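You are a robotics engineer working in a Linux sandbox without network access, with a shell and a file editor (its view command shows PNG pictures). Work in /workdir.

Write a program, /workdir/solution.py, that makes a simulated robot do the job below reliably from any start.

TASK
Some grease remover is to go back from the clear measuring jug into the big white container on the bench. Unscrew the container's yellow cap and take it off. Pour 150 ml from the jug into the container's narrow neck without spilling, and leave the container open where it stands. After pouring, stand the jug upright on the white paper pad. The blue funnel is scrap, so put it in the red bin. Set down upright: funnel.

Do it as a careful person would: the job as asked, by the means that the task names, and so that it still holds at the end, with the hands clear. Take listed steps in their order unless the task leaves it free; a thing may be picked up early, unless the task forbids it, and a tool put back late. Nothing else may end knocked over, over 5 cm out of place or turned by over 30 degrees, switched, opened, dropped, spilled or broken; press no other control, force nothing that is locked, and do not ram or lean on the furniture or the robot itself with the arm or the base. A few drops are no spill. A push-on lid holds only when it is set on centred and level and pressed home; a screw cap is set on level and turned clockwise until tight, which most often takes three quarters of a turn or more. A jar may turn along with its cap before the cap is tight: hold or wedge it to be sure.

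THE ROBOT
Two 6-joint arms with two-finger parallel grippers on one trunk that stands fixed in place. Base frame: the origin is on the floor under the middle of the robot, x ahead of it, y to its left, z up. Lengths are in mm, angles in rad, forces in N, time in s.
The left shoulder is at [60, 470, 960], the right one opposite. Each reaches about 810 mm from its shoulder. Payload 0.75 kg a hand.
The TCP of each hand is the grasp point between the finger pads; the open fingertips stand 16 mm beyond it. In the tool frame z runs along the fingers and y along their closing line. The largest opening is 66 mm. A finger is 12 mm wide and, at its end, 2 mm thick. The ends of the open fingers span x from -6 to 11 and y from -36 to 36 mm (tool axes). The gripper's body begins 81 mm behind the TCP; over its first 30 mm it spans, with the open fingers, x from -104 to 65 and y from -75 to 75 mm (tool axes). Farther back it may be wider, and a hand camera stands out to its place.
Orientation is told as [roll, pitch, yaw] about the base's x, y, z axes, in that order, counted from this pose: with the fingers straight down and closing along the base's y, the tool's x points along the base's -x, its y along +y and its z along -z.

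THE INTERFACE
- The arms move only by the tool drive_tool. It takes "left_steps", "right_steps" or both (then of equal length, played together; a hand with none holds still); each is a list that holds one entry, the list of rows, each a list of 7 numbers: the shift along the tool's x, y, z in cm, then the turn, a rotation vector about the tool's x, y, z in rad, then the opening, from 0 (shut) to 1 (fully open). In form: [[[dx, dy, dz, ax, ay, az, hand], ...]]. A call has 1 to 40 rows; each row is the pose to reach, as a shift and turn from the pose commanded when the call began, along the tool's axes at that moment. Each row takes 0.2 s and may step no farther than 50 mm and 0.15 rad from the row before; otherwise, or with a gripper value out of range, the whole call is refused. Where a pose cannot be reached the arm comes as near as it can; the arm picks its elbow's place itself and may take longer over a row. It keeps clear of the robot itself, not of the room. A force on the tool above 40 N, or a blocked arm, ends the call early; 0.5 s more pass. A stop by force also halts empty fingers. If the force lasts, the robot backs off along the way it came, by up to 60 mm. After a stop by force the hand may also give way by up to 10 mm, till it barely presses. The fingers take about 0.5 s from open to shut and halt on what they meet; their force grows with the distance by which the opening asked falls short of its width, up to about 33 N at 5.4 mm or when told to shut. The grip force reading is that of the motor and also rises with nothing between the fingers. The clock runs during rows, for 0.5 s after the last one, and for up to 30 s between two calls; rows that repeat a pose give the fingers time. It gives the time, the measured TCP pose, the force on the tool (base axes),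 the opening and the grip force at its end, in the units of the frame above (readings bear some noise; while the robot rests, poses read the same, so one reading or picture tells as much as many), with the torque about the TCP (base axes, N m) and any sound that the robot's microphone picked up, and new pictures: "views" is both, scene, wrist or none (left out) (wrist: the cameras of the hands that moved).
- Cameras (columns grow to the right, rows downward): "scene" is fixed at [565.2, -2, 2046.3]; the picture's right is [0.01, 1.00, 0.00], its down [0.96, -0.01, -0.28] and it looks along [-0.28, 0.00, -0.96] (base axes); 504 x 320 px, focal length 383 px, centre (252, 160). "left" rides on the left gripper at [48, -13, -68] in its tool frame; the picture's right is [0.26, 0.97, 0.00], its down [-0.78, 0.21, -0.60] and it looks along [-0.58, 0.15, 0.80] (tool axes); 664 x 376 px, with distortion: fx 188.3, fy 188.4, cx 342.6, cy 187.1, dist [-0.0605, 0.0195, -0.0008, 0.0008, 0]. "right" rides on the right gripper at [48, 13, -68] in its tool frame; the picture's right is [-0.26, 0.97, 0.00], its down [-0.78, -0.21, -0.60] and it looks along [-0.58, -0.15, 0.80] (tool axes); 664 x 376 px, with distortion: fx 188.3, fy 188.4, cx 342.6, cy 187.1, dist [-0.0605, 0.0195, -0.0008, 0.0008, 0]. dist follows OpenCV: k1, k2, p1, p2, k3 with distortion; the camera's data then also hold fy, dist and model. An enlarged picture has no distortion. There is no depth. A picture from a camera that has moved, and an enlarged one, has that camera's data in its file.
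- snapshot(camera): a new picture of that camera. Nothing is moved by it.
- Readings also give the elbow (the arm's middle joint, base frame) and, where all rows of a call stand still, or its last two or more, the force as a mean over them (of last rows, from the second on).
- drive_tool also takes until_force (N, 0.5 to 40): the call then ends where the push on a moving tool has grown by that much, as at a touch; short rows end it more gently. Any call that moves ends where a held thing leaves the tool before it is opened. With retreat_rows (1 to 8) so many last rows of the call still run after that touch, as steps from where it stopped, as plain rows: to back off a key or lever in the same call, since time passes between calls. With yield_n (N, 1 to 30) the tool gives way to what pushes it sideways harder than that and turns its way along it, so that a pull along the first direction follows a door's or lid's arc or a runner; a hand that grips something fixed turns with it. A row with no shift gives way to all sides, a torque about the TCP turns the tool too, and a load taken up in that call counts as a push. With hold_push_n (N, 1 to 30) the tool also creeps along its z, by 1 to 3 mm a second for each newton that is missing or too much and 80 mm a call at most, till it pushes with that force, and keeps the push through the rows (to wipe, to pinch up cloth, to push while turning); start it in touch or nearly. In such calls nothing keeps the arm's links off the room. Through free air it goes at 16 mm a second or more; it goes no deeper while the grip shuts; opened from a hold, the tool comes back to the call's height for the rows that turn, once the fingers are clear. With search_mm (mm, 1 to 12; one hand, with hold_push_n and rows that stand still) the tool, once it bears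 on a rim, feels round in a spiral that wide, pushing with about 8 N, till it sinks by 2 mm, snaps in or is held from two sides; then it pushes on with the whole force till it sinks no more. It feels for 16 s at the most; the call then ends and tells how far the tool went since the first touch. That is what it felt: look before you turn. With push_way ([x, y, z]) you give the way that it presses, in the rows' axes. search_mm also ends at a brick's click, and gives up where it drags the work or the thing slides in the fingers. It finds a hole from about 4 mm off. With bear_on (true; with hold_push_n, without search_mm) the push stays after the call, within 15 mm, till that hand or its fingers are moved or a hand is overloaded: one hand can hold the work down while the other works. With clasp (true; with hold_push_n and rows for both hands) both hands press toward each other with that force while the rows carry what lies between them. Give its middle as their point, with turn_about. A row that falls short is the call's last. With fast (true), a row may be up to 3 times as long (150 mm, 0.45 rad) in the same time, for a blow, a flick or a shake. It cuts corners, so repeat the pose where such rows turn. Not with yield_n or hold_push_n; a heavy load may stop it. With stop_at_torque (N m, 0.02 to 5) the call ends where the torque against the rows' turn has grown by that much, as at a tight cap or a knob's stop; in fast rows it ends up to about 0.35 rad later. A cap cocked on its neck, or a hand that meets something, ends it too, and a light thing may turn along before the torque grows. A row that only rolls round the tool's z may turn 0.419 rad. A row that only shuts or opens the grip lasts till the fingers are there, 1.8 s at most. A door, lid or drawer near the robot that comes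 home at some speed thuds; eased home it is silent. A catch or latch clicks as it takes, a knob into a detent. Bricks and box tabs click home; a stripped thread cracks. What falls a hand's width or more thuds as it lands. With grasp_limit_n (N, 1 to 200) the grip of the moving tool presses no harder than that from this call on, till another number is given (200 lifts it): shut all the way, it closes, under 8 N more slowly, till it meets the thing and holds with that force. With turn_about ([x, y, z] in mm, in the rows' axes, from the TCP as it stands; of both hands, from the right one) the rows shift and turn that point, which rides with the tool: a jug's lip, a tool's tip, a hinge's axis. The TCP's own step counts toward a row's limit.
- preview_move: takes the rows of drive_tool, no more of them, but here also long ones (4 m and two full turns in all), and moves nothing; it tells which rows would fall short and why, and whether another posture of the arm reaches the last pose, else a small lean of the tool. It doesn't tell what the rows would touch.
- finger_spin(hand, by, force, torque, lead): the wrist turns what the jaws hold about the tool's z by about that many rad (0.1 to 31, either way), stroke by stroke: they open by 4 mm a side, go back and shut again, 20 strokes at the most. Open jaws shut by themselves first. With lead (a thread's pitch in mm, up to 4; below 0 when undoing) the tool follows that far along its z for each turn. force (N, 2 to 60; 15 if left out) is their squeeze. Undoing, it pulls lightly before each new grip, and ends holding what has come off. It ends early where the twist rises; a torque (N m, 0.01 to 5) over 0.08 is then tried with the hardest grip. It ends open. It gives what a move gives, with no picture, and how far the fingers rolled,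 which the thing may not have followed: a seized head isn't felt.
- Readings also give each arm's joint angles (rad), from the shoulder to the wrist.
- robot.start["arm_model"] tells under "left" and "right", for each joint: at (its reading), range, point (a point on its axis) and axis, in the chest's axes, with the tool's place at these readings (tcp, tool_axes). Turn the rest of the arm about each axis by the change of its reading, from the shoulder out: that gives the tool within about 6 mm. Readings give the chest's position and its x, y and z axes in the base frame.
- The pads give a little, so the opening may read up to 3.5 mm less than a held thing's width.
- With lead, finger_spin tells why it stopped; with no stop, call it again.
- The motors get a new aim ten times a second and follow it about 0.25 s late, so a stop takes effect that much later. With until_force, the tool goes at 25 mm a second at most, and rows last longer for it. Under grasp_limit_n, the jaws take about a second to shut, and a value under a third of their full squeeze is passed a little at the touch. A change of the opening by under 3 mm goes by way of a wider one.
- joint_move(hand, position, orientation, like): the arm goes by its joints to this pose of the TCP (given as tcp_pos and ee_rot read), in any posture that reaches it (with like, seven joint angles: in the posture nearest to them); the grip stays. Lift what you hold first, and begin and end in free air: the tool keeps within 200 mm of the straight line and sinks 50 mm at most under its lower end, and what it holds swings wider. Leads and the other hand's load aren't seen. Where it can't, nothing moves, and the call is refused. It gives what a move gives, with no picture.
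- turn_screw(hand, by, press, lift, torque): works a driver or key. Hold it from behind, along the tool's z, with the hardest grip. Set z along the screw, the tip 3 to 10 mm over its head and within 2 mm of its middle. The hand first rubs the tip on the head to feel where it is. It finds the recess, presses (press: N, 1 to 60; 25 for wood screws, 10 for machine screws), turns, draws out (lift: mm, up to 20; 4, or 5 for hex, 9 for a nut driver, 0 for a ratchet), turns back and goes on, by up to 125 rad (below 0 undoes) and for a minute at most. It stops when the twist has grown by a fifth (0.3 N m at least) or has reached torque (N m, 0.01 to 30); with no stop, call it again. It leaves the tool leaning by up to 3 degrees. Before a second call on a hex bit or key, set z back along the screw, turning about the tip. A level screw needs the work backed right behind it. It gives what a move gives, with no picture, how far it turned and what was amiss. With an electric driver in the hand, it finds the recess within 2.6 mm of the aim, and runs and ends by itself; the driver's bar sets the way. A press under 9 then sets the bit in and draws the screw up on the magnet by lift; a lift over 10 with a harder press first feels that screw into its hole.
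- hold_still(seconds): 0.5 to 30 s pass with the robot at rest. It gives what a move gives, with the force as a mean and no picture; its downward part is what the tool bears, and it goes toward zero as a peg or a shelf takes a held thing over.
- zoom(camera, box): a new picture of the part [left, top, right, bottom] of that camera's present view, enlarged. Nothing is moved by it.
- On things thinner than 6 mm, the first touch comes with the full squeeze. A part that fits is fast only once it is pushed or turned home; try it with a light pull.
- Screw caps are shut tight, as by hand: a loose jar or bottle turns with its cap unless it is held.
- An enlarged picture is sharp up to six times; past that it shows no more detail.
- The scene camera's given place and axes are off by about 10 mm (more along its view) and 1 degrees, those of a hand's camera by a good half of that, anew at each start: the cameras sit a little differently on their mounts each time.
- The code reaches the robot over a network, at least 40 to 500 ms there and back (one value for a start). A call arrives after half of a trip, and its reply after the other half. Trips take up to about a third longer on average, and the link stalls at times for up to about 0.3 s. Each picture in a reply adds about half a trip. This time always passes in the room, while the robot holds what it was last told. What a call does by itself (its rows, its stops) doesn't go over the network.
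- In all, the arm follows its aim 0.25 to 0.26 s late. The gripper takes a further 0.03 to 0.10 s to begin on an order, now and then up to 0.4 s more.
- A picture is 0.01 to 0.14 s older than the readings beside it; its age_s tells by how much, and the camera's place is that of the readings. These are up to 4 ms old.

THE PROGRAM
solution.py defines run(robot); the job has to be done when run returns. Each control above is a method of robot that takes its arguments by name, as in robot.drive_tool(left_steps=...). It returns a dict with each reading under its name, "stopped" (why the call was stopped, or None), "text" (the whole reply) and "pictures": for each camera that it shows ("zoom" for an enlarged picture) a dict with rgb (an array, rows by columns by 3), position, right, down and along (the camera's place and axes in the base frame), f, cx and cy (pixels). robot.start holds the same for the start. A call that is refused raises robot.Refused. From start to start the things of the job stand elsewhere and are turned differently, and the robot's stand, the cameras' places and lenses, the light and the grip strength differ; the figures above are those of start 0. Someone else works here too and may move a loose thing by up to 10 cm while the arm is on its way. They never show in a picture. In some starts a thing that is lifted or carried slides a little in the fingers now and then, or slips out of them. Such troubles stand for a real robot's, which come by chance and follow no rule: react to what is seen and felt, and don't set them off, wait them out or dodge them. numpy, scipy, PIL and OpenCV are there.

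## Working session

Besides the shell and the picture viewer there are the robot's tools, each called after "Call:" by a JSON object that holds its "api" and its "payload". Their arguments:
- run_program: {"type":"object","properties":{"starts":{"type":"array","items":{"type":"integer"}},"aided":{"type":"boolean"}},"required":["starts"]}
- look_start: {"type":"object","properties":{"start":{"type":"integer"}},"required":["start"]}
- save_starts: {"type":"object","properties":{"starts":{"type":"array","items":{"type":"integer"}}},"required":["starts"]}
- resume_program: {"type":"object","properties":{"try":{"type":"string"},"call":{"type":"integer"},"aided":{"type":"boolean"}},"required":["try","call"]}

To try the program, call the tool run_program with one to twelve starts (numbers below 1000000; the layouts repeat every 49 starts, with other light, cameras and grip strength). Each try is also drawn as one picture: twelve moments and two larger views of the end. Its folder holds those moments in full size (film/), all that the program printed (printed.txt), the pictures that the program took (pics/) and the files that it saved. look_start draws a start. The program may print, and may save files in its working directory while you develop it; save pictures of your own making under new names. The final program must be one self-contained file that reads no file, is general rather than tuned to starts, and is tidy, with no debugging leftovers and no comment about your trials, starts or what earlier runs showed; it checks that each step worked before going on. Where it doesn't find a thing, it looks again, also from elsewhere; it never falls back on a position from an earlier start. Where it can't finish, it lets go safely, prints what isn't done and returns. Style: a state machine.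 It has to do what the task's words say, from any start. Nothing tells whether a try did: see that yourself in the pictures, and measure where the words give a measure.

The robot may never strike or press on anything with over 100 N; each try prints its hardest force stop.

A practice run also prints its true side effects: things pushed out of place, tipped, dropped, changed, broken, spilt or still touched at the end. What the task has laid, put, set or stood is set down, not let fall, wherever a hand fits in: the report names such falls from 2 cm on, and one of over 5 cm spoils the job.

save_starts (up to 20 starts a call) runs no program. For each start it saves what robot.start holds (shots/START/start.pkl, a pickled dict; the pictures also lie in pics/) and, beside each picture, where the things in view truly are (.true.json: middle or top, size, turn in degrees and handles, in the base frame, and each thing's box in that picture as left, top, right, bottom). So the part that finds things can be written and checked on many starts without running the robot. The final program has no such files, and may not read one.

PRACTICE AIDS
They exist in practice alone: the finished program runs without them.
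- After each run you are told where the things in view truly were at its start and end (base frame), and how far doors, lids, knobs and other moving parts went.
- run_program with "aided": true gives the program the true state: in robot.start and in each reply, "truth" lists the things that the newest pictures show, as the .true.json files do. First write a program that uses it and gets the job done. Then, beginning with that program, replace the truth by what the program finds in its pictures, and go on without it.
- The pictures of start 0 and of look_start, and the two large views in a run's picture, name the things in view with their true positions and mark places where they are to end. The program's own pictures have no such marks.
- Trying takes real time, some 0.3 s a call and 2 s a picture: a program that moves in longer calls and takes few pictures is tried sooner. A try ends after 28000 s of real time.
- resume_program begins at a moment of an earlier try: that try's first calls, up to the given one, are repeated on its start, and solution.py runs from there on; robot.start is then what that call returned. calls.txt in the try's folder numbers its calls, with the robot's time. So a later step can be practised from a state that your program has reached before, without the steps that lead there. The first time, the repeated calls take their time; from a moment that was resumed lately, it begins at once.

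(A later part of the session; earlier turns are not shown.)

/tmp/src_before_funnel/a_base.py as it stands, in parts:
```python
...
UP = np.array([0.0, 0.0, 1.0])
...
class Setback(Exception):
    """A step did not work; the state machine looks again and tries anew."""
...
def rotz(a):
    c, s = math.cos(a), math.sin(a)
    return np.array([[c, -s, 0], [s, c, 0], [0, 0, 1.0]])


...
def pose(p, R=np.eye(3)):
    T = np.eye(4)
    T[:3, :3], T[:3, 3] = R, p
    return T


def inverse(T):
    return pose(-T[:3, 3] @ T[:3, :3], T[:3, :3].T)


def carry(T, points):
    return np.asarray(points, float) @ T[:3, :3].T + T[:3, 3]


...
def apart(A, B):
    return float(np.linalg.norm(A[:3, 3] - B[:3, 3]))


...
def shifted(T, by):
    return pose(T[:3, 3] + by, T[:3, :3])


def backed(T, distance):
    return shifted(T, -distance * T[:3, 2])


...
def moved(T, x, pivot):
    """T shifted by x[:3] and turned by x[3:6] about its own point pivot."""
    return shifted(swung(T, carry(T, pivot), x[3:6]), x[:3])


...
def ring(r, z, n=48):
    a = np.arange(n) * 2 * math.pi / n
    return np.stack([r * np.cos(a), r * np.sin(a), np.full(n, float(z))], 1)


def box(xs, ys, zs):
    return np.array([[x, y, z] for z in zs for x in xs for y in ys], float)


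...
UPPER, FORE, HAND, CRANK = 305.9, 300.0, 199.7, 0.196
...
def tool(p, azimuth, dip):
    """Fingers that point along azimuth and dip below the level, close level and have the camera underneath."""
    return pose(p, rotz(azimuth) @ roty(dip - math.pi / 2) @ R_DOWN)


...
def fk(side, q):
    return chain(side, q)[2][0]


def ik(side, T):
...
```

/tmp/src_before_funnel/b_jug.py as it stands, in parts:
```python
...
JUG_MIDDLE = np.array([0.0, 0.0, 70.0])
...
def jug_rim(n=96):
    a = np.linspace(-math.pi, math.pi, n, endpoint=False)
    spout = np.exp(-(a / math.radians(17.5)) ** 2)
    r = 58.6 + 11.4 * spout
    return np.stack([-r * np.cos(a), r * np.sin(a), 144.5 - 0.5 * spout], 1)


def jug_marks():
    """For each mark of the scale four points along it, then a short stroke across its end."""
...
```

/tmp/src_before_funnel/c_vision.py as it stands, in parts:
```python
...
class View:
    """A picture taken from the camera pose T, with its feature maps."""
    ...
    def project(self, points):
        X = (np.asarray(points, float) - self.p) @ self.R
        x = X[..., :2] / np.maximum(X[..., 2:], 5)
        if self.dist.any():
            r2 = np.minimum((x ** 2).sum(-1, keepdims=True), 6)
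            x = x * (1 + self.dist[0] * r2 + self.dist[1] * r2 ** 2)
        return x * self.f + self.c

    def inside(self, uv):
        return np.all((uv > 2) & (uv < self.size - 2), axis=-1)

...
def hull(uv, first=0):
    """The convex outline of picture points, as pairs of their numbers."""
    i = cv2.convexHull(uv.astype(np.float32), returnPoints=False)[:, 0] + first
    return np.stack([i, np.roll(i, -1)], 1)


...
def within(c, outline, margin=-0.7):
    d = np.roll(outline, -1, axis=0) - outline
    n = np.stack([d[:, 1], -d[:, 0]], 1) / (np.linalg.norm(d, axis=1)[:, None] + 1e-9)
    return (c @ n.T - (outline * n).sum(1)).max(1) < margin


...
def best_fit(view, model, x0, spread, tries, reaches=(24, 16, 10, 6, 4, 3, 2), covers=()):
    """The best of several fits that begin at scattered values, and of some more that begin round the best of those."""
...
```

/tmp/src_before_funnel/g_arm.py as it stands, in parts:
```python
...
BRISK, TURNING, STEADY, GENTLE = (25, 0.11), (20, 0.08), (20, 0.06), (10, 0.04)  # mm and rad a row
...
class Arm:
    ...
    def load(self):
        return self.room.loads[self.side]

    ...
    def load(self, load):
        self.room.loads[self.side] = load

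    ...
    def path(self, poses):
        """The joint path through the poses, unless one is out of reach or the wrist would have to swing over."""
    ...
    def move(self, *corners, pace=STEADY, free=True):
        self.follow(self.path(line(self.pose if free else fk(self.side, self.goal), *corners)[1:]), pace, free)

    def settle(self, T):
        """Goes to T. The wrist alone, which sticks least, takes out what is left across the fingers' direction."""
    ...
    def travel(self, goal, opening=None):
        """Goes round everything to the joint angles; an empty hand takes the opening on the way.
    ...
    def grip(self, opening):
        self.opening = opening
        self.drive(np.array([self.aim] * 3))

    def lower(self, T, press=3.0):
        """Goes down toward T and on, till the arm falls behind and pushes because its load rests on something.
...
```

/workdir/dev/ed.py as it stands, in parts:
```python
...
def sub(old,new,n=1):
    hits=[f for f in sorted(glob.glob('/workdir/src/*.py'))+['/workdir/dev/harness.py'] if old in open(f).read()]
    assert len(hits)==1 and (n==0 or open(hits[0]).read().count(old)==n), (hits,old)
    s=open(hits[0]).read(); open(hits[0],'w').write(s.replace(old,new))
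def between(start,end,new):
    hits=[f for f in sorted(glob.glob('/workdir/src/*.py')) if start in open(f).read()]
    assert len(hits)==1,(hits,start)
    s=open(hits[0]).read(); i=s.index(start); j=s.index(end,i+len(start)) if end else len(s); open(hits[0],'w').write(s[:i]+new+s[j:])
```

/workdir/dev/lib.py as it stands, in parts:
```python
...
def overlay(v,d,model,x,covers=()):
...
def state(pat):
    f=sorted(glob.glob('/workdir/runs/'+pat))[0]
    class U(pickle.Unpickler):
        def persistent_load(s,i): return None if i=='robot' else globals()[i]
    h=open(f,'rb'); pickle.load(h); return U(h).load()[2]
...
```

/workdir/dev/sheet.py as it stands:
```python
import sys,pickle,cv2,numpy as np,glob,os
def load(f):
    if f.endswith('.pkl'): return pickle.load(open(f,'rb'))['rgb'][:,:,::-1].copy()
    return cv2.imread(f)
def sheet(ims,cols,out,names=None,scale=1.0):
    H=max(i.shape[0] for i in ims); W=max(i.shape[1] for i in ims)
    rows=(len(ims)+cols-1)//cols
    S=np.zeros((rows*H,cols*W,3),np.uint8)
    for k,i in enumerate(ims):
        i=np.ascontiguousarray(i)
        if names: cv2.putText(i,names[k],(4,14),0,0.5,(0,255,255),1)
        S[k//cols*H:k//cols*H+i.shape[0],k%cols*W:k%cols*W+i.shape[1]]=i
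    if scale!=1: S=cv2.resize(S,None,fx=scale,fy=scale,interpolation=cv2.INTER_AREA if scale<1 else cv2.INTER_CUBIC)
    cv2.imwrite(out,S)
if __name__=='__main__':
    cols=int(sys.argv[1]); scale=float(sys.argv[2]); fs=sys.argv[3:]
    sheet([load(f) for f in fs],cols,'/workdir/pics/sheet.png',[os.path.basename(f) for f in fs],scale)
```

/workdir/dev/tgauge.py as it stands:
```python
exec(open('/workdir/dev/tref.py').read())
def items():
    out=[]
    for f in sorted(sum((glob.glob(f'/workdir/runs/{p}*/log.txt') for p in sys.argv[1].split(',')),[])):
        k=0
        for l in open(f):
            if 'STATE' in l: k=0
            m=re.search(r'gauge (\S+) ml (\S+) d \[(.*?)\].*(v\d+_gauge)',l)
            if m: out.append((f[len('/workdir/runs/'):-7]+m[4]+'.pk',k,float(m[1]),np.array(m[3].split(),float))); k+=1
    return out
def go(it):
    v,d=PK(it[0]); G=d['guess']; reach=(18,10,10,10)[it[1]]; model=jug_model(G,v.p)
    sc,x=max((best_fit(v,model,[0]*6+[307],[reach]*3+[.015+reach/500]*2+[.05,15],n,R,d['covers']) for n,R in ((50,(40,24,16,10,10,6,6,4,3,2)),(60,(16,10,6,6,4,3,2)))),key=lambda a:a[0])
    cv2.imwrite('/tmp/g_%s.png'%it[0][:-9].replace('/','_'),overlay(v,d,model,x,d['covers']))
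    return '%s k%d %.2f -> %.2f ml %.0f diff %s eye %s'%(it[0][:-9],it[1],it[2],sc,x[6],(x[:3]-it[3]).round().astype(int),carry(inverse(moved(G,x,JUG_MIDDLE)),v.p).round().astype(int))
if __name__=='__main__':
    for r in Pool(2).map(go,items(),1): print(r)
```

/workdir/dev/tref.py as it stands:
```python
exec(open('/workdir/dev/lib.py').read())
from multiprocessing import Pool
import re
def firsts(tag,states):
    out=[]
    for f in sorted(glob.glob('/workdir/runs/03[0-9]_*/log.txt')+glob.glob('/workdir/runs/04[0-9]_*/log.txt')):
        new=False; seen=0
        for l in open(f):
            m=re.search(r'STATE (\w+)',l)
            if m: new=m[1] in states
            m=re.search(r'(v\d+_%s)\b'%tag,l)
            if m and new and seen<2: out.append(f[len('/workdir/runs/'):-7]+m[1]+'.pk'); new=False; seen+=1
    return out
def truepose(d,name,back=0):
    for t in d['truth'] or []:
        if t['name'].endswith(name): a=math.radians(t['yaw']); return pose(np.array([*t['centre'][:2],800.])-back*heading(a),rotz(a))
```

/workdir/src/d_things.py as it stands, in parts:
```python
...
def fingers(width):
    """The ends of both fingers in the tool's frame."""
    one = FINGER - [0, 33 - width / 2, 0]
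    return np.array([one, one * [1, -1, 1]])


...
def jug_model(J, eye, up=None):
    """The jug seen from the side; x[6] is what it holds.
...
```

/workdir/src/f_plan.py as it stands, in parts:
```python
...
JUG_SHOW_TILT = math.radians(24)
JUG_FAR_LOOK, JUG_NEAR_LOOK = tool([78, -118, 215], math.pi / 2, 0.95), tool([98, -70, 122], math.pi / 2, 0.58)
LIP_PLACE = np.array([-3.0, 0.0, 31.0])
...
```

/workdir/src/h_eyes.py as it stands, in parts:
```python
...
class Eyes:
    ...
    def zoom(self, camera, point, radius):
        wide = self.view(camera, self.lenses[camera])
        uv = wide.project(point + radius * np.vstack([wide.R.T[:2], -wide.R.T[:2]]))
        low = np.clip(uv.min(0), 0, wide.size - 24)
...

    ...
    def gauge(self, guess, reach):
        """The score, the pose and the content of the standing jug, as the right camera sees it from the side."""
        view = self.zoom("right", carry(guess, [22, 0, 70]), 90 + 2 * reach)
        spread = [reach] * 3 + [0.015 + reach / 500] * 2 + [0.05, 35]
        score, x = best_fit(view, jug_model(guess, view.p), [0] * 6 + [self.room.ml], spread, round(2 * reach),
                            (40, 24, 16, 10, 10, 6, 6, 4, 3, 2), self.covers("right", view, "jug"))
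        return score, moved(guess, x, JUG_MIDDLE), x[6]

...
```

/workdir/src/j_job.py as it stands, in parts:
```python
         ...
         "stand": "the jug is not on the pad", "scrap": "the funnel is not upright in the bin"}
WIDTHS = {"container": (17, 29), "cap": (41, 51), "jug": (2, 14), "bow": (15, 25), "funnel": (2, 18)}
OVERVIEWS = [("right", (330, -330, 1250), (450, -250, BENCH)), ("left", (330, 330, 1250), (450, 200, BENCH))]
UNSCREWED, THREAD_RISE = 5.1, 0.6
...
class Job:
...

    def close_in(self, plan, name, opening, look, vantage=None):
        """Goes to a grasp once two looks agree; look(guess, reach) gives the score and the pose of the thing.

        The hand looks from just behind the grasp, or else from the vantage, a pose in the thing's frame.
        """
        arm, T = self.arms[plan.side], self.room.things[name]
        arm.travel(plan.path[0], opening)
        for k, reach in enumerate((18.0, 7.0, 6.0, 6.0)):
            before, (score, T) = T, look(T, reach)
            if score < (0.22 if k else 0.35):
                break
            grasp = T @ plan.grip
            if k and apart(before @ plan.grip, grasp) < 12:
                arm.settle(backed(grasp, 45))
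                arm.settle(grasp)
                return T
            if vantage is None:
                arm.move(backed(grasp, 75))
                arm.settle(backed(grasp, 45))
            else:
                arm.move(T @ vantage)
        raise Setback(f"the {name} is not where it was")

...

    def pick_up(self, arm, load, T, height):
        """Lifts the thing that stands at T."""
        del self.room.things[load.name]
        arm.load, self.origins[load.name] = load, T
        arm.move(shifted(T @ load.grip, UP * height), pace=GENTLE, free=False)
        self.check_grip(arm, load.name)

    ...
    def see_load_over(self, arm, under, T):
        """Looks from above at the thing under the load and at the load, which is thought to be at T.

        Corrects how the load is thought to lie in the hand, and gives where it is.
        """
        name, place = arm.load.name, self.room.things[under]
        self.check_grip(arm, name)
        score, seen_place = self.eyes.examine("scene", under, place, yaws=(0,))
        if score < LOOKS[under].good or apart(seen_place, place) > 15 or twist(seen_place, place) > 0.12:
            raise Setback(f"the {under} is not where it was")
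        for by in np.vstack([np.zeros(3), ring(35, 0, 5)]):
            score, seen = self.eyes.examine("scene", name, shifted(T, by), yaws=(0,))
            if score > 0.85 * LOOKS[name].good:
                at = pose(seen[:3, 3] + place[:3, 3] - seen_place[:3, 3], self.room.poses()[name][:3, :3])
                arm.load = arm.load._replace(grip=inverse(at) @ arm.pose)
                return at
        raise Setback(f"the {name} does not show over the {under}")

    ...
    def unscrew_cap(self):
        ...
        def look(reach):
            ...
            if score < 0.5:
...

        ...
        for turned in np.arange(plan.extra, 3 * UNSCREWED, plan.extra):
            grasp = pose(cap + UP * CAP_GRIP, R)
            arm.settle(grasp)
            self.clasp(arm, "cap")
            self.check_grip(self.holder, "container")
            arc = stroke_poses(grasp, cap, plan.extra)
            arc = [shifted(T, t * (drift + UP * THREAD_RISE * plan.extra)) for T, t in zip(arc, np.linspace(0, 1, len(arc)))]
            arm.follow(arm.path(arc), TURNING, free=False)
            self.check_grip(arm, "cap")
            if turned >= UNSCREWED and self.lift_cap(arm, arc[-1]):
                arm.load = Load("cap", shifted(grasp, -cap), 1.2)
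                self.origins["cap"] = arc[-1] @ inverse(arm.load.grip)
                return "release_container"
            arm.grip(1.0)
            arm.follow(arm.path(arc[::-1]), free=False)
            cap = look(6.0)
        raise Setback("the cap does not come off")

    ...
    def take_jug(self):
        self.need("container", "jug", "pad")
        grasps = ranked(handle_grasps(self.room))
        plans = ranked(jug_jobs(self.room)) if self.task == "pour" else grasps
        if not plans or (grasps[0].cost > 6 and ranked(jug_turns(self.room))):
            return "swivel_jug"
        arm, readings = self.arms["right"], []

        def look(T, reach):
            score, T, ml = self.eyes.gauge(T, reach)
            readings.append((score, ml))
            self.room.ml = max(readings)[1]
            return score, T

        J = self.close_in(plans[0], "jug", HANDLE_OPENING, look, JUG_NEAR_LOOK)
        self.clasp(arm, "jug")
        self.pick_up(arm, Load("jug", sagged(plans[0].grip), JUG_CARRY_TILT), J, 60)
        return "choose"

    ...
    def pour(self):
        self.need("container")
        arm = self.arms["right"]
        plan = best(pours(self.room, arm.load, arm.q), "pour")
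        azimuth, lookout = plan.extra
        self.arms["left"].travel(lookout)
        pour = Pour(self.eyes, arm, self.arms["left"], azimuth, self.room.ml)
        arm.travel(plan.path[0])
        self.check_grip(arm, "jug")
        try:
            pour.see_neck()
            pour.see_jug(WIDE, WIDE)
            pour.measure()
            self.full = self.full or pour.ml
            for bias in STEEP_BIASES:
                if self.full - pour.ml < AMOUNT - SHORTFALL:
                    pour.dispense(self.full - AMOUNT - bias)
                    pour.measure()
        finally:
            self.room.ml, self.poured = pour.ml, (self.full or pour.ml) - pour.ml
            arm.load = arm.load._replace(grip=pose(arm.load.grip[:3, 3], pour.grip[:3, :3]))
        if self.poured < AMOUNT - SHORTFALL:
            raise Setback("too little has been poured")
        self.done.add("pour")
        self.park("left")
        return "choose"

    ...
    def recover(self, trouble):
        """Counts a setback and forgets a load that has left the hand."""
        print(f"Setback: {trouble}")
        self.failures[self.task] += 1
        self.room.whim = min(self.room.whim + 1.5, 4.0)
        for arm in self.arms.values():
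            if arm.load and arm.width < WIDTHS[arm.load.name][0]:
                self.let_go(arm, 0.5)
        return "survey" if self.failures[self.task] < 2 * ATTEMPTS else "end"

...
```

View /workdir/pics/sheet.png

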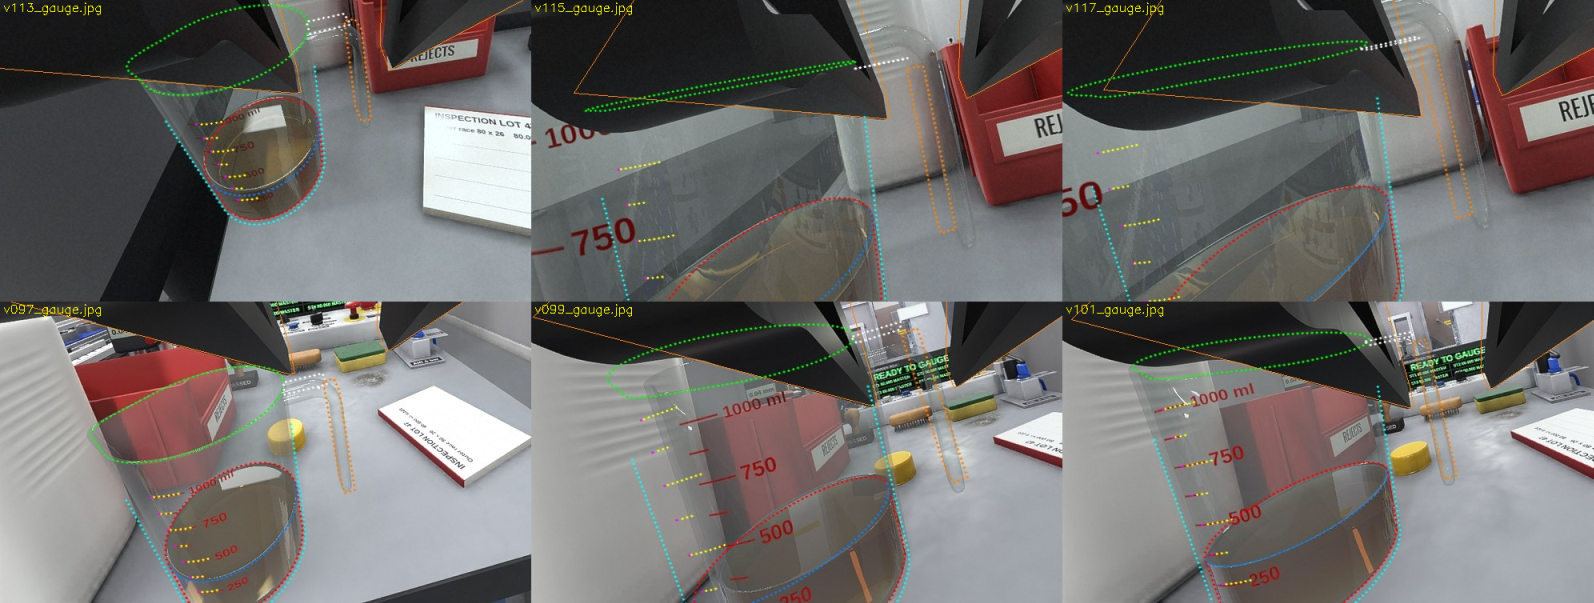

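```bash
cd /workdir; cat > dev/tg2.py <<'EOF'
exec(open('/workdir/dev/tgauge.py').read().split("def go(")[0])
def jm(G,eye,pivot):
    pts,cur,w=jug_model(G,eye)
    def conv(x):
        K=moved(G,x,pivot); return np.array([*(carry(K,JUG_MIDDLE)-carry(G,JUG_MIDDLE)),*x[3:6],x[6]])
    return (lambda x: pts(conv(x)),cur,w),conv
R1=(40,24,16,10,10,6,6,4,3,2)
def go(it):
    v,d=PK(it[0]); G=d['guess']; k=it[1]
    wrist=carry(inverse(G),backed(fk('right',d['joints']['right']),HAND)[:3,3])
    out=[]
    for name,piv,spread,n,R in CFG[min(k,1)]:
        t=time.time(); model,conv=jm(G,v.p,wrist if piv=='w' else JUG_MIDDLE if piv=='m' else carry(inverse(G),v.p))
        sc,x=best_fit(v,model,[0]*6+[307],spread,n,R,d['covers']); x=conv(x)
        H=carry(moved(G,x,JUG_MIDDLE),[94,0,92])-carry(G,[94,0,92])
        out.append((sc,H,x,time.time()-t))
    b=max(out,key=lambda a:a[0])
    cv2.imwrite('/tmp/g_%s.png'%it[0][:-9].replace('/','_'),overlay(v,d,jug_model(G,v.p),b[2],d['covers']))
    return '%s k%d %.2f | '%(it[0][:-9].replace('_start','.'),k,it[2])+' '.join('%.2f/%2.0f'%(o[0],np.linalg.norm(o[1]-b[1])) for o in out)+' | H %s rot %s ml %.0f t %.1f'%((b[1]@G[:3,:3]).round().astype(int),(np.degrees(b[2][3:6]@G[:3,:3])).round().astype(int),b[2][6],out[0][3])
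CFG=eval(sys.argv[2])
if __name__=='__main__':
    for r in Pool(2).imap(go,items(),1): print(r,flush=True)
EOF
time python3 dev/tg2.py 039 "[[('a','m',[18]*3+[.051,.051,.05,35],60,R1),('b','w',[10]*3+[.055]*3+[25],60,R1),('c','w',[12]*3+[.06]*3+[15],120,R1)],[('a','m',[10]*3+[.035,.035,.05,15],60,R1),('b','w',[7]*3+[.035]*3+[15],60,R1),('c','m',[10]*3+[.04,.04,.1,8],120,R1)]]"
```

```text
039.31/v112 k0 0.73 | 0.73/ 0 0.71/ 0 0.73/ 0 | H [-9 -5  3] rot [ 1  3 -3] ml 299 t 6.0
039.31/v114 k1 0.56 | 0.56/ 0 0.55/ 0 0.55/ 0 | H [3 2 2] rot [0 1 0] ml 308 t 5.2
039.33/v113 k0 0.54 | 0.60/ 6 0.58/ 6 0.60/ 0 | H [18 15 25] rot [ 6 -1 -2] ml 321 t 5.7
039.33/v115 k1 0.30 | 0.30/ 8 0.30/ 5 0.31/ 0 | H [ 8 -7 -7] rot [-2  1 -6] ml 303 t 5.2
039.33/v117 k2 0.22 | 0.29/ 0 0.24/ 5 0.26/10 | H [  4 -11   8] rot [-1  0  3] ml 314 t 5.4
039.34/v091 k0 0.64 | 0.64/ 0 0.64/ 0 0.64/ 0 | H [ 6 -2  5] rot [ 1 -2 -2] ml 305 t 5.9
039.34/v093 k1 0.47 | 0.56/ 0 0.56/ 0 0.56/ 0 | H [-2 -4 -3] rot [-1  0 -1] ml 306 t 5.4
039.35/v103 k0 0.75 | 0.75/ 0 0.75/ 0 0.76/ 0 | H [26 -1  0] rot [ 0 -2 -6] ml 305 t 6.0
039.35/v105 k1 0.46 | 0.45/ 0 0.46/ 0 0.45/ 0 | H [-11  -4  -9] rot [-2  2  0] ml 299 t 4.7
039.35/v107 k2 0.64 | 0.64/ 0 0.64/ 0 0.64/ 0 | H [1 0 0] rot [0 0 0] ml 305 t 5.3
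039.36/v109 k0 0.64 | 0.66/ 0 0.66/ 3 0.63/ 2 | H [-4 -1 -4] rot [-1  3 -1] ml 311 t 6.1
039.36/v111 k1 0.70 | 0.70/ 0 0.70/ 0 0.70/ 0 | H [-1  0  4] rot [ 1  1 -2] ml 307 t 5.2
039.37/v141 k0 0.76 | 0.76/ 0 0.76/ 0 0.76/ 0 | H [-12   9  10] rot [ 3  4 -4] ml 301 t 5.6
039.37/v143 k1 0.41 | 0.48/ 1 0.49/ 0 0.43/ 1 | H [ -5 -12  -6] rot [-1  2  1] ml 277 t 5.0
039.37/v145 k2 0.66 | 0.63/ 1 0.65/ 0 0.64/ 1 | H [ 0  1 -1] rot [-1  1  2] ml 282 t 5.1
039.38/v082 k0 0.77 | 0.77/ 1 0.78/ 0 0.77/ 1 | H [7 0 7] rot [ 1  1 -3] ml 299 t 5.5
039.38/v084 k1 0.58 | 0.58/ 0 0.58/ 0 0.51/ 1 | H [-1 -4 -3] rot [ 0  2 -1] ml 282 t 4.9
039.49/v086 k0 0.75 | 0.75/ 0 0.75/ 0 0.75/ 0 | H [4 4 6] rot [ 2 -2 -2] ml 306 t 5.6
039.49/v088 k1 0.39 | 0.38/ 6 0.36/ 3 0.40/ 0 | H [-13  -3  -2] rot [0 1 3] ml 300 t 4.6
039.49/v090 k2 0.70 | 0.70/ 0 0.68/ 0 0.69/ 0 | H [ 0 -2 -1] rot [0 0 0] ml 304 t 4.9
039.50/v113 k0 0.67 | 0.73/ 7 0.69/ 0 0.77/ 0 | H [13  5 10] rot [ 2  2 -5] ml 305 t 5.2
039.50/v115 k1 0.62 | 0.60/ 9 0.60/ 9 0.65/ 0 | H [  6 -22  -5] rot [-1  1 -7] ml 312 t 5.3
039.50/v117 k2 0.66 | 0.67/ 1 0.67/ 0 0.67/ 0 | H [ 1 -3  0] rot [ 0  0 -2] ml 306 t 4.9
039.51/v090 k0 0.71 | 0.71/ 0 0.71/ 0 0.71/ 0 | H [1 7 7] rot [ 2  1 -2] ml 305 t 5.4
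039.51/v092 k1 0.32 | 0.30/ 7 0.33/ 0 0.27/14 | H [-10   4  -5] rot [1 2 1] ml 267 t 4.6
039.54/v097 k0 0.71 | 0.71/ 0 0.70/ 0 0.71/ 0 | H [ -9  -8 -13] rot [-4  2  1] ml 306 t 5.4
039.54/v099 k1 0.28 | 0.54/ 3 0.56/ 3 0.58/ 0 | H [24  7 -1] rot [ 0 -2 -4] ml 307 t 4.6
039.54/v101 k2 0.48 | 0.52/ 8 0.47/10 0.56/ 0 | H [0 7 6] rot [ 3 -1 -7] ml 310 t 5.2
039.54/v103 k3 0.50 | 0.49/11 0.48/11 0.56/ 0 | H [ 1 -9  1] rot [ 0 -1 -6] ml 312 t 5.1
039.56/v087 k0 0.77 | 0.77/ 0 0.77/ 0 0.77/ 0 | H [-19   3  -1] rot [0 0 2] ml 297 t 5.3
039.56/v089 k1 0.53 | 0.54/ 0 0.54/ 0 0.53/ 8 | H [ 7 -3 -6] rot [-2 -3 -2] ml 310 t 4.9
real	5m30.013s
user	10m44.556s
sys	0m0.430s
```

```bash
cd /workdir; python3 dev/sheet.py 3 0.8 /tmp/g_039_start35_v105.png /tmp/g_039_start35_v107.png /tmp/g_039_start49_v088.png /tmp/g_039_start49_v090.png /tmp/g_039_start51_v092.png /tmp/g_039_start33_v113.png
```

```text
(no output)
```

View /workdir/pics/sheet.png

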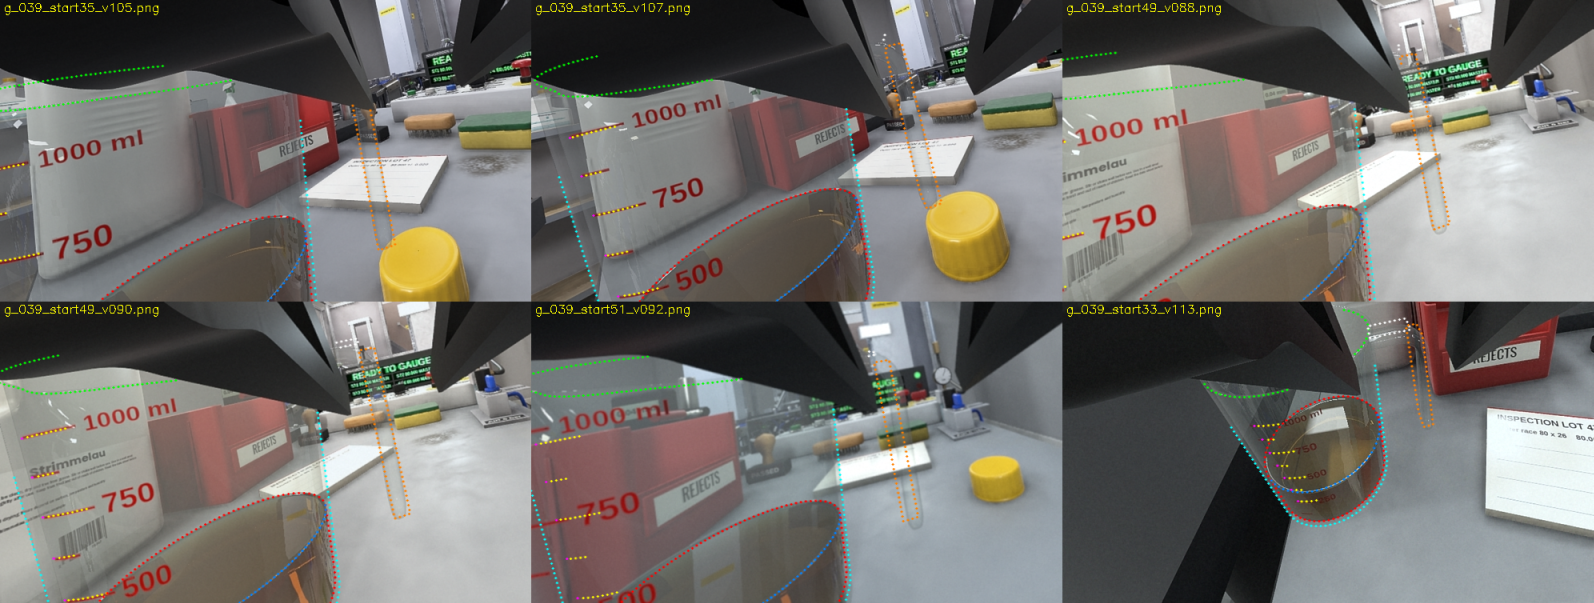

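```bash
cd /workdir; python3 - <<'EOF'
import glob,re,collections,numpy as np
S=collections.defaultdict(list)
for f in sorted(glob.glob('runs/03[5-9]*/log.txt')):
    k=0
    for l in open(f):
        m=re.search(r'STATE (\w+)',l)
        if m: st=m[1]; k=0
        m=re.search(r"refine \w+ (.*?) ([01]\.\d\d) d \[(.*?)\]",l)
        if m and m[1]!='cap':
            S[(st,m[1],min(k,1))].append((float(m[2]),np.linalg.norm(np.array(m[3].split(),float)))); k+=1
for k,v in sorted(S.items()):
    v=np.array(v); print(k,len(v),'score',np.sort(v[:,0])[:8],np.median(v[:,0]),'d',np.sort(v[:,1])[::-1][:6].round(),np.median(v[:,1]).round())
EOF
cat > dev/tvant.py <<'EOF'
exec(open('/workdir/dev/tref.py').read())
j=state('039_start49/state_*take_jug*'); e=j.eyes
rng=np.random.default_rng(0)
def vis(V,err):
    q=ik('right',pose([420,-330,800],rotz(-1.2))@V)
    J=pose([420,-330,800],rotz(-1.2)); T=J@V
    view=View(e.lenses['right'],T@e.mounts['right'],e.gains['right'])
    roots=[box((-22,25),(s*33/2,s*(33/2+26)),(-50,)) for s in (1,-1)]
    cov=[view.project(carry(T,np.vstack(f))) for f in zip(fingers(33),roots)]; cov=[uv[hull(uv)[:,0]] for uv in cov]
    K=moved(J,err,JUG_MIDDLE); out=[]
    for P in (jug_rim(),jug_marks(),ring(50,40),ring(50,3),np.linspace([94,-10,37],[94,-10,140],20)):
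        uv=view.project(carry(K,P)); ok=view.inside(uv)&np.all([~within(uv,o,3) for o in cov],0); out.append(ok.mean())
    return out
for name,V in dict(far=JUG_FAR_LOOK,near=JUG_NEAR_LOOK,a=tool([98,-100,138],math.pi/2,.58),b=tool([88,-100,138],math.pi/2,.58),c=tool([88,-100,150],math.pi/2,.58),d=tool([88,-100,160],math.pi/2,.62),e=tool([88,-110,165],math.pi/2,.6),f=tool([90,-90,145],math.pi/2,.65),far2=tool([78,-135,230],math.pi/2,.88),far3=tool([78,-135,215],math.pi/2,.8)).items():
    s=15 if 'far' in name else 8
    r=np.array([vis(V,np.r_[rng.normal(0,s,3),rng.normal(0,.03,3)]) for _ in range(100)])
    print(name,'mean',r.mean(0).round(2),'p10',np.percentile(r,10,axis=0).round(2))
EOF
python3 dev/tvant.py
```

```text
('bin_funnel', "bin's front", 0) 35 score [0.81 0.82 0.82 0.82 0.82 0.83 0.83 0.83] 0.86 d [60. 54. 45. 42. 42. 42.] 21.0
('bin_funnel', "bin's front", 1) 131 score [0.54 0.66 0.68 0.69 0.7  0.7  0.71 0.72] 0.81 d [19.  3.  3.  3.  3.  3.] 2.0
('bin_funnel', "funnel's cone", 1) 130 score [0.17 0.34 0.35 0.4  0.42 0.49 0.49 0.5 ] 0.59 d [45. 35. 33. 33. 26. 25.] 5.0
('hold_container', "container's end", 0) 44 score [0.27 0.29 0.49 0.51 0.51 0.53 0.53 0.55] 0.57 d [55. 37. 36. 35. 34. 34.] 18.0
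('hold_container', "container's end", 1) 42 score [0.33 0.33 0.33 0.34 0.35 0.35 0.53 0.53] 0.57 d [7. 7. 7. 6. 6. 6.] 3.0
('swivel_jug', 'jug', 0) 28 score [0.25 0.25 0.25 0.27 0.28 0.29 0.32 0.32] 0.69 d [19. 18. 18. 18. 17. 16.] 10.0
('swivel_jug', 'jug', 1) 18 score [0.42 0.48 0.53 0.6  0.67 0.68 0.68 0.69] 0.7 d [7. 6. 5. 5. 5. 4.] 2.0
('take_funnel', 'funnel', 0) 58 score [0.01 0.03 0.03 0.05 0.06 0.59 0.6  0.61] 0.84 d [60. 59. 57. 55. 54. 33.] 12.0
('take_funnel', 'funnel', 1) 56 score [0.6  0.61 0.63 0.64 0.66 0.66 0.66 0.67] 0.85 d [30. 13.  8.  7.  5.  5.] 2.0
far mean [0.67 0.96 0.98 0.91 1.  ] p10 [0.49 0.88 1.   0.75 1.  ]
near mean [0.21 0.48 0.67 0.41 0.96] p10 [0.07 0.07 0.56 0.31 1.  ]
a mean [0.45 0.75 0.78 0.49 0.98] p10 [0.29 0.57 0.65 0.39 1.  ]
b mean [0.41 0.78 0.81 0.51 1.  ] p10 [0.27 0.59 0.67 0.42 1.  ]
c mean [0.54 0.65 0.7  0.44 1.  ] p10 [0.41 0.43 0.58 0.33 1.  ]
d mean [0.61 0.61 0.68 0.44 1.  ] p10 [0.49 0.43 0.58 0.35 1.  ]
e mean [0.68 0.66 0.7  0.44 1.  ] p10 [0.55 0.43 0.58 0.33 1.  ]
f mean [0.43 0.71 0.77 0.52 1.  ] p10 [0.3  0.57 0.64 0.42 1.  ]
far2 mean [0.84 0.89 0.94 0.8  1.  ] p10 [0.66 0.57 0.75 0.58 1.  ]
far3 mean [0.82 0.86 0.92 0.74 1.  ] p10 [0.62 0.68 0.75 0.54 1.  ]
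```

```bash
cd /workdir; cat dev/ed.py; cat > /tmp/e.py <<'EOF'
exec(open('/workdir/dev/ed.py').read())
sub('JUG_FAR_LOOK, JUG_NEAR_LOOK = tool([78, -118, 215], math.pi / 2, 0.95), tool([98, -70, 122], math.pi / 2, 0.58)',
    'JUG_FAR_LOOK, JUG_NEAR_LOOK = tool([78, -126, 222], math.pi / 2, 0.92), tool([92, -100, 135], math.pi / 2, 0.58)')
between('    def close_in(','    def pick_up(','''    def close_in(self, plan, name, opening, look, vantage=None, sure=0.25):
        """Goes to a grasp once a sure look agrees with the one before; look(guess, reach) gives the score and the thing's pose.

        The hand looks from where the plan begins, then from just behind the grasp or from the vantage, a pose in the thing's frame.
        """
        arm, guess = self.arms[plan.side], self.room.things[name]
        arm.travel(plan.path[0], opening)
        score, T = look(guess, 18.0)
        if score > 0.35 and apart(guess @ plan.grip, T @ plan.grip) > 22:
            arm.move(shifted(arm.pose, (T @ plan.grip - guess @ plan.grip)[:3, 3]))
            score, T = look(T, 10.0)
        for reach in (9.0, 7.0, 7.0, 7.0) if score > 0.35 else ():
            if vantage is None:
                arm.move(backed(T @ plan.grip, 75))
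                arm.settle(backed(T @ plan.grip, 45))
            else:
                arm.move(T @ vantage)
            guess, (score, T) = T, look(T, reach)
            if score < 0.22:
                break
            if score > sure and apart(guess @ plan.grip, T @ plan.grip) < 12:
                arm.settle(backed(T @ plan.grip, 45))
                arm.settle(T @ plan.grip)
                return T
        raise Setback(f"the {name} is not where it was")

    def clasp(self, arm, part):
        arm.grip(0.0)
        self.check_grip(arm, part)

    def check_grip(self, arm, part):
        if not WIDTHS[part][0] < arm.width < WIDTHS[part][1]:
            raise Setback(f"the {arm.side} hand does not have the {part}")

    def check_load(self, arm):
        if arm.width < EMPTY:
            raise Setback(f"the {arm.side} hand has lost the {arm.load.name}")

''')
sub('''        arm.move(shifted(T @ load.grip, UP * height), pace=GENTLE, free=False)
        self.check_grip(arm, load.name)''','''        arm.move(shifted(T @ load.grip, UP * height), pace=GENTLE, free=False)
        self.check_load(arm)''')
sub('''        self.check_grip(arm, name)
        score, seen_place''','''        self.check_load(arm)
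        score, seen_place''')
sub('''        self.check_grip(arm, "cap")
        arm.lower(''','''        self.check_load(arm)
        arm.lower(''')
sub('''        self.check_grip(arm, "jug")
        try:''','''        self.check_load(arm)
        try:''')
sub('if arm.load and arm.width < WIDTHS[arm.load.name][0]:','if arm.load and arm.width < EMPTY:')
sub('"jug": (2, 14)','"jug": (4, 14)')
sub('OVERVIEWS = [','EMPTY = 0.5\nOVERVIEWS = [')
sub('look, JUG_NEAR_LOOK)','look, JUG_NEAR_LOOK, sure=0.42)')
sub('''        spread = [reach] * 3 + [0.015 + reach / 500] * 2 + [0.05, 35]
        score, x = best_fit(view, jug_model(guess, view.p), [0] * 6 + [self.room.ml], spread, round(2 * reach),''',
'''        spread = [reach] * 3 + [0.02 + reach / 500] * 2 + [0.08, 20]
        score, x = best_fit(view, jug_model(guess, view.p), [0] * 6 + [self.room.ml], spread, 80,''')
sub('view = self.zoom("right", carry(guess, [22, 0, 70]), 90 + 2 * reach)','view = self.zoom("right", carry(guess, [22, 0, 70]), 100 + 1.5 * reach)')
EOF
python3 /tmp/e.py; grep -n "check_grip\|check_load" src/j_job.py; grep -h "grip" runs/039*/log.txt | head -0; cat dev/tplan.py
```

```text
import glob
def sub(old,new,n=1):
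    hits=[f for f in sorted(glob.glob('/workdir/src/*.py'))+['/workdir/dev/harness.py'] if old in open(f).read()]
    assert len(hits)==1 and (n==0 or open(hits[0]).read().count(old)==n), (hits,old)
    s=open(hits[0]).read(); open(hits[0],'w').write(s.replace(old,new))
def between(start,end,new):
    hits=[f for f in sorted(glob.glob('/workdir/src/*.py')) if start in open(f).read()]
    assert len(hits)==1,(hits,start)
    s=open(hits[0]).read(); i=s.index(start); j=s.index(end,i+len(start)) if end else len(s); open(hits[0],'w').write(s[:i]+new+s[j:])
99:        self.check_grip(arm, part)
101:    def check_grip(self, arm, part):
105:    def check_load(self, arm):
114:        self.check_load(arm)
127:        self.check_load(arm)
212:            self.check_grip(self.holder, "container")
216:            self.check_grip(arm, "cap")
234:        self.check_grip(arm, "cap")
245:        self.check_load(arm)
289:        self.check_load(arm)
exec(open('/workdir/dev/lib.py').read())
what=sys.argv[1]
for s in eval(sys.argv[2]):
    r=true_room(s); t0=time.time(); out=''
    try:
      if what=='open':
        p=plan_opening(r); t=p.extra; C=r.things['container']
        out='%s yaw %d cost %.1f hold %s bend %.2f | turn %s stroke %.2f cost %.1f bend %.2f'%(p.side,D(yaw_of(C)),p.cost,azdip(p.grip),p.path[:,2].min()-CRANK,azdip(C@t.grip),t.extra,t.cost,t.path[:,2].min()-CRANK)
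        n=len(r.route(p.side,p.path[0])); r.joints[p.side]=p.path[-1]; m=len(r.route(t.side,t.path[0])); r.joints[p.side]=PARK; r.joints[t.side]=t.path[-1]
        r.loads[t.side]=Load('cap',shifted(t.grip,-UP*264)); c=best(cap_places(r,t.side,lambda p:np.ones(len(p),bool)),'lay'); out+=' | cap %s %.1f routes %d %d %d'%(c.extra[:2].round(),c.cost,n,m,len(r.route(t.side,c.path[0])))
      if what=='jug':
        ps=ranked(jug_jobs(r)); out='yaw %4d direct %s '%(D(yaw_of(r.things['jug'])),'%.1f'%ps[0].cost if ps else '-'); g=min((p.cost for p in handle_grasps(r)),default=math.inf); out+='(grasp %.1f) '%g
        if g>6 or not ps:
            t=best(jug_turns(r),'turn'); out+='turn %d cost %.1f dip %d '%(D(t.extra),t.cost,azdip(t.grip)[1]); r.route('right',t.path[0]); r.things['jug']=r.things['jug']@pose([0,0,0],rotz(t.extra)); ps=ranked(jug_jobs(r))
        p=best(ps,'jug'); o=p.extra; out+='| cost %.1f dip %d psi %d pour %.1f bend %.2f q4 %.2f'%(p.cost,azdip(p.grip)[1],D(o.extra[0]),o.cost,o.path[:,2].min()-CRANK,np.abs(o.path[:,4]).min())
        n=len(r.route('right',p.path[0])); J=r.things.pop('jug'); ld=r.loads['right']=Load('jug',sagged(p.grip),JUG_CARRY_TILT); r.joints['right']=trace('right',[shifted(J@ld.grip,UP*60)],p.path[-1])[0]
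        k=len(r.route('left',o.extra[1])); r.joints['left']=o.extra[1]; m=len(r.route('right',o.path[0])); r.joints['right']=o.path[0]; pl=best(jug_places(r,ld,o.path[0]),'place'); out+=' place %d %.1f'%(D(yaw_of(pl.extra)),pl.cost); out+=' routes %s'%[n,k,m,len(r.route('right',pl.path[0]))]
      if what=='fun':
        p=best(funnel_jobs(r),'funnel'); o=p.extra; B=r.things['bin']; out='roll %d z %d '%(p.grip[2,0]>0,p.grip[2,3]); out+='cost %.1f grip %s place %.1f %s y %.0f top %s bend %.2f'%(p.cost,azdip(p.grip),o.cost,azdip(o.extra[-1]@p.grip),(inverse(B)@o.extra[-1])[1,3],azdip(o.extra[0]@p.grip),o.path[:,2].min()-CRANK)
        n=len(r.route('left',p.path[0])); F=r.things.pop('funnel'); ld=r.loads['left']=Load('funnel',p.grip,0.8); r.joints['left']=trace('left',[shifted(F@ld.grip,UP*40)],p.path[-1])[0]
        out+=' gap %.0f'%r.gaps('left',o.path,.3,ld,load_skip=('bench',)).min(); out+=' routes %s'%[n,len(r.route('left',o.path[0]))]
    except Setback as e: out+=' FAIL %s'%e
    print('%2d'%s,out,'%.1fs'%(time.time()-t0),flush=True)
```

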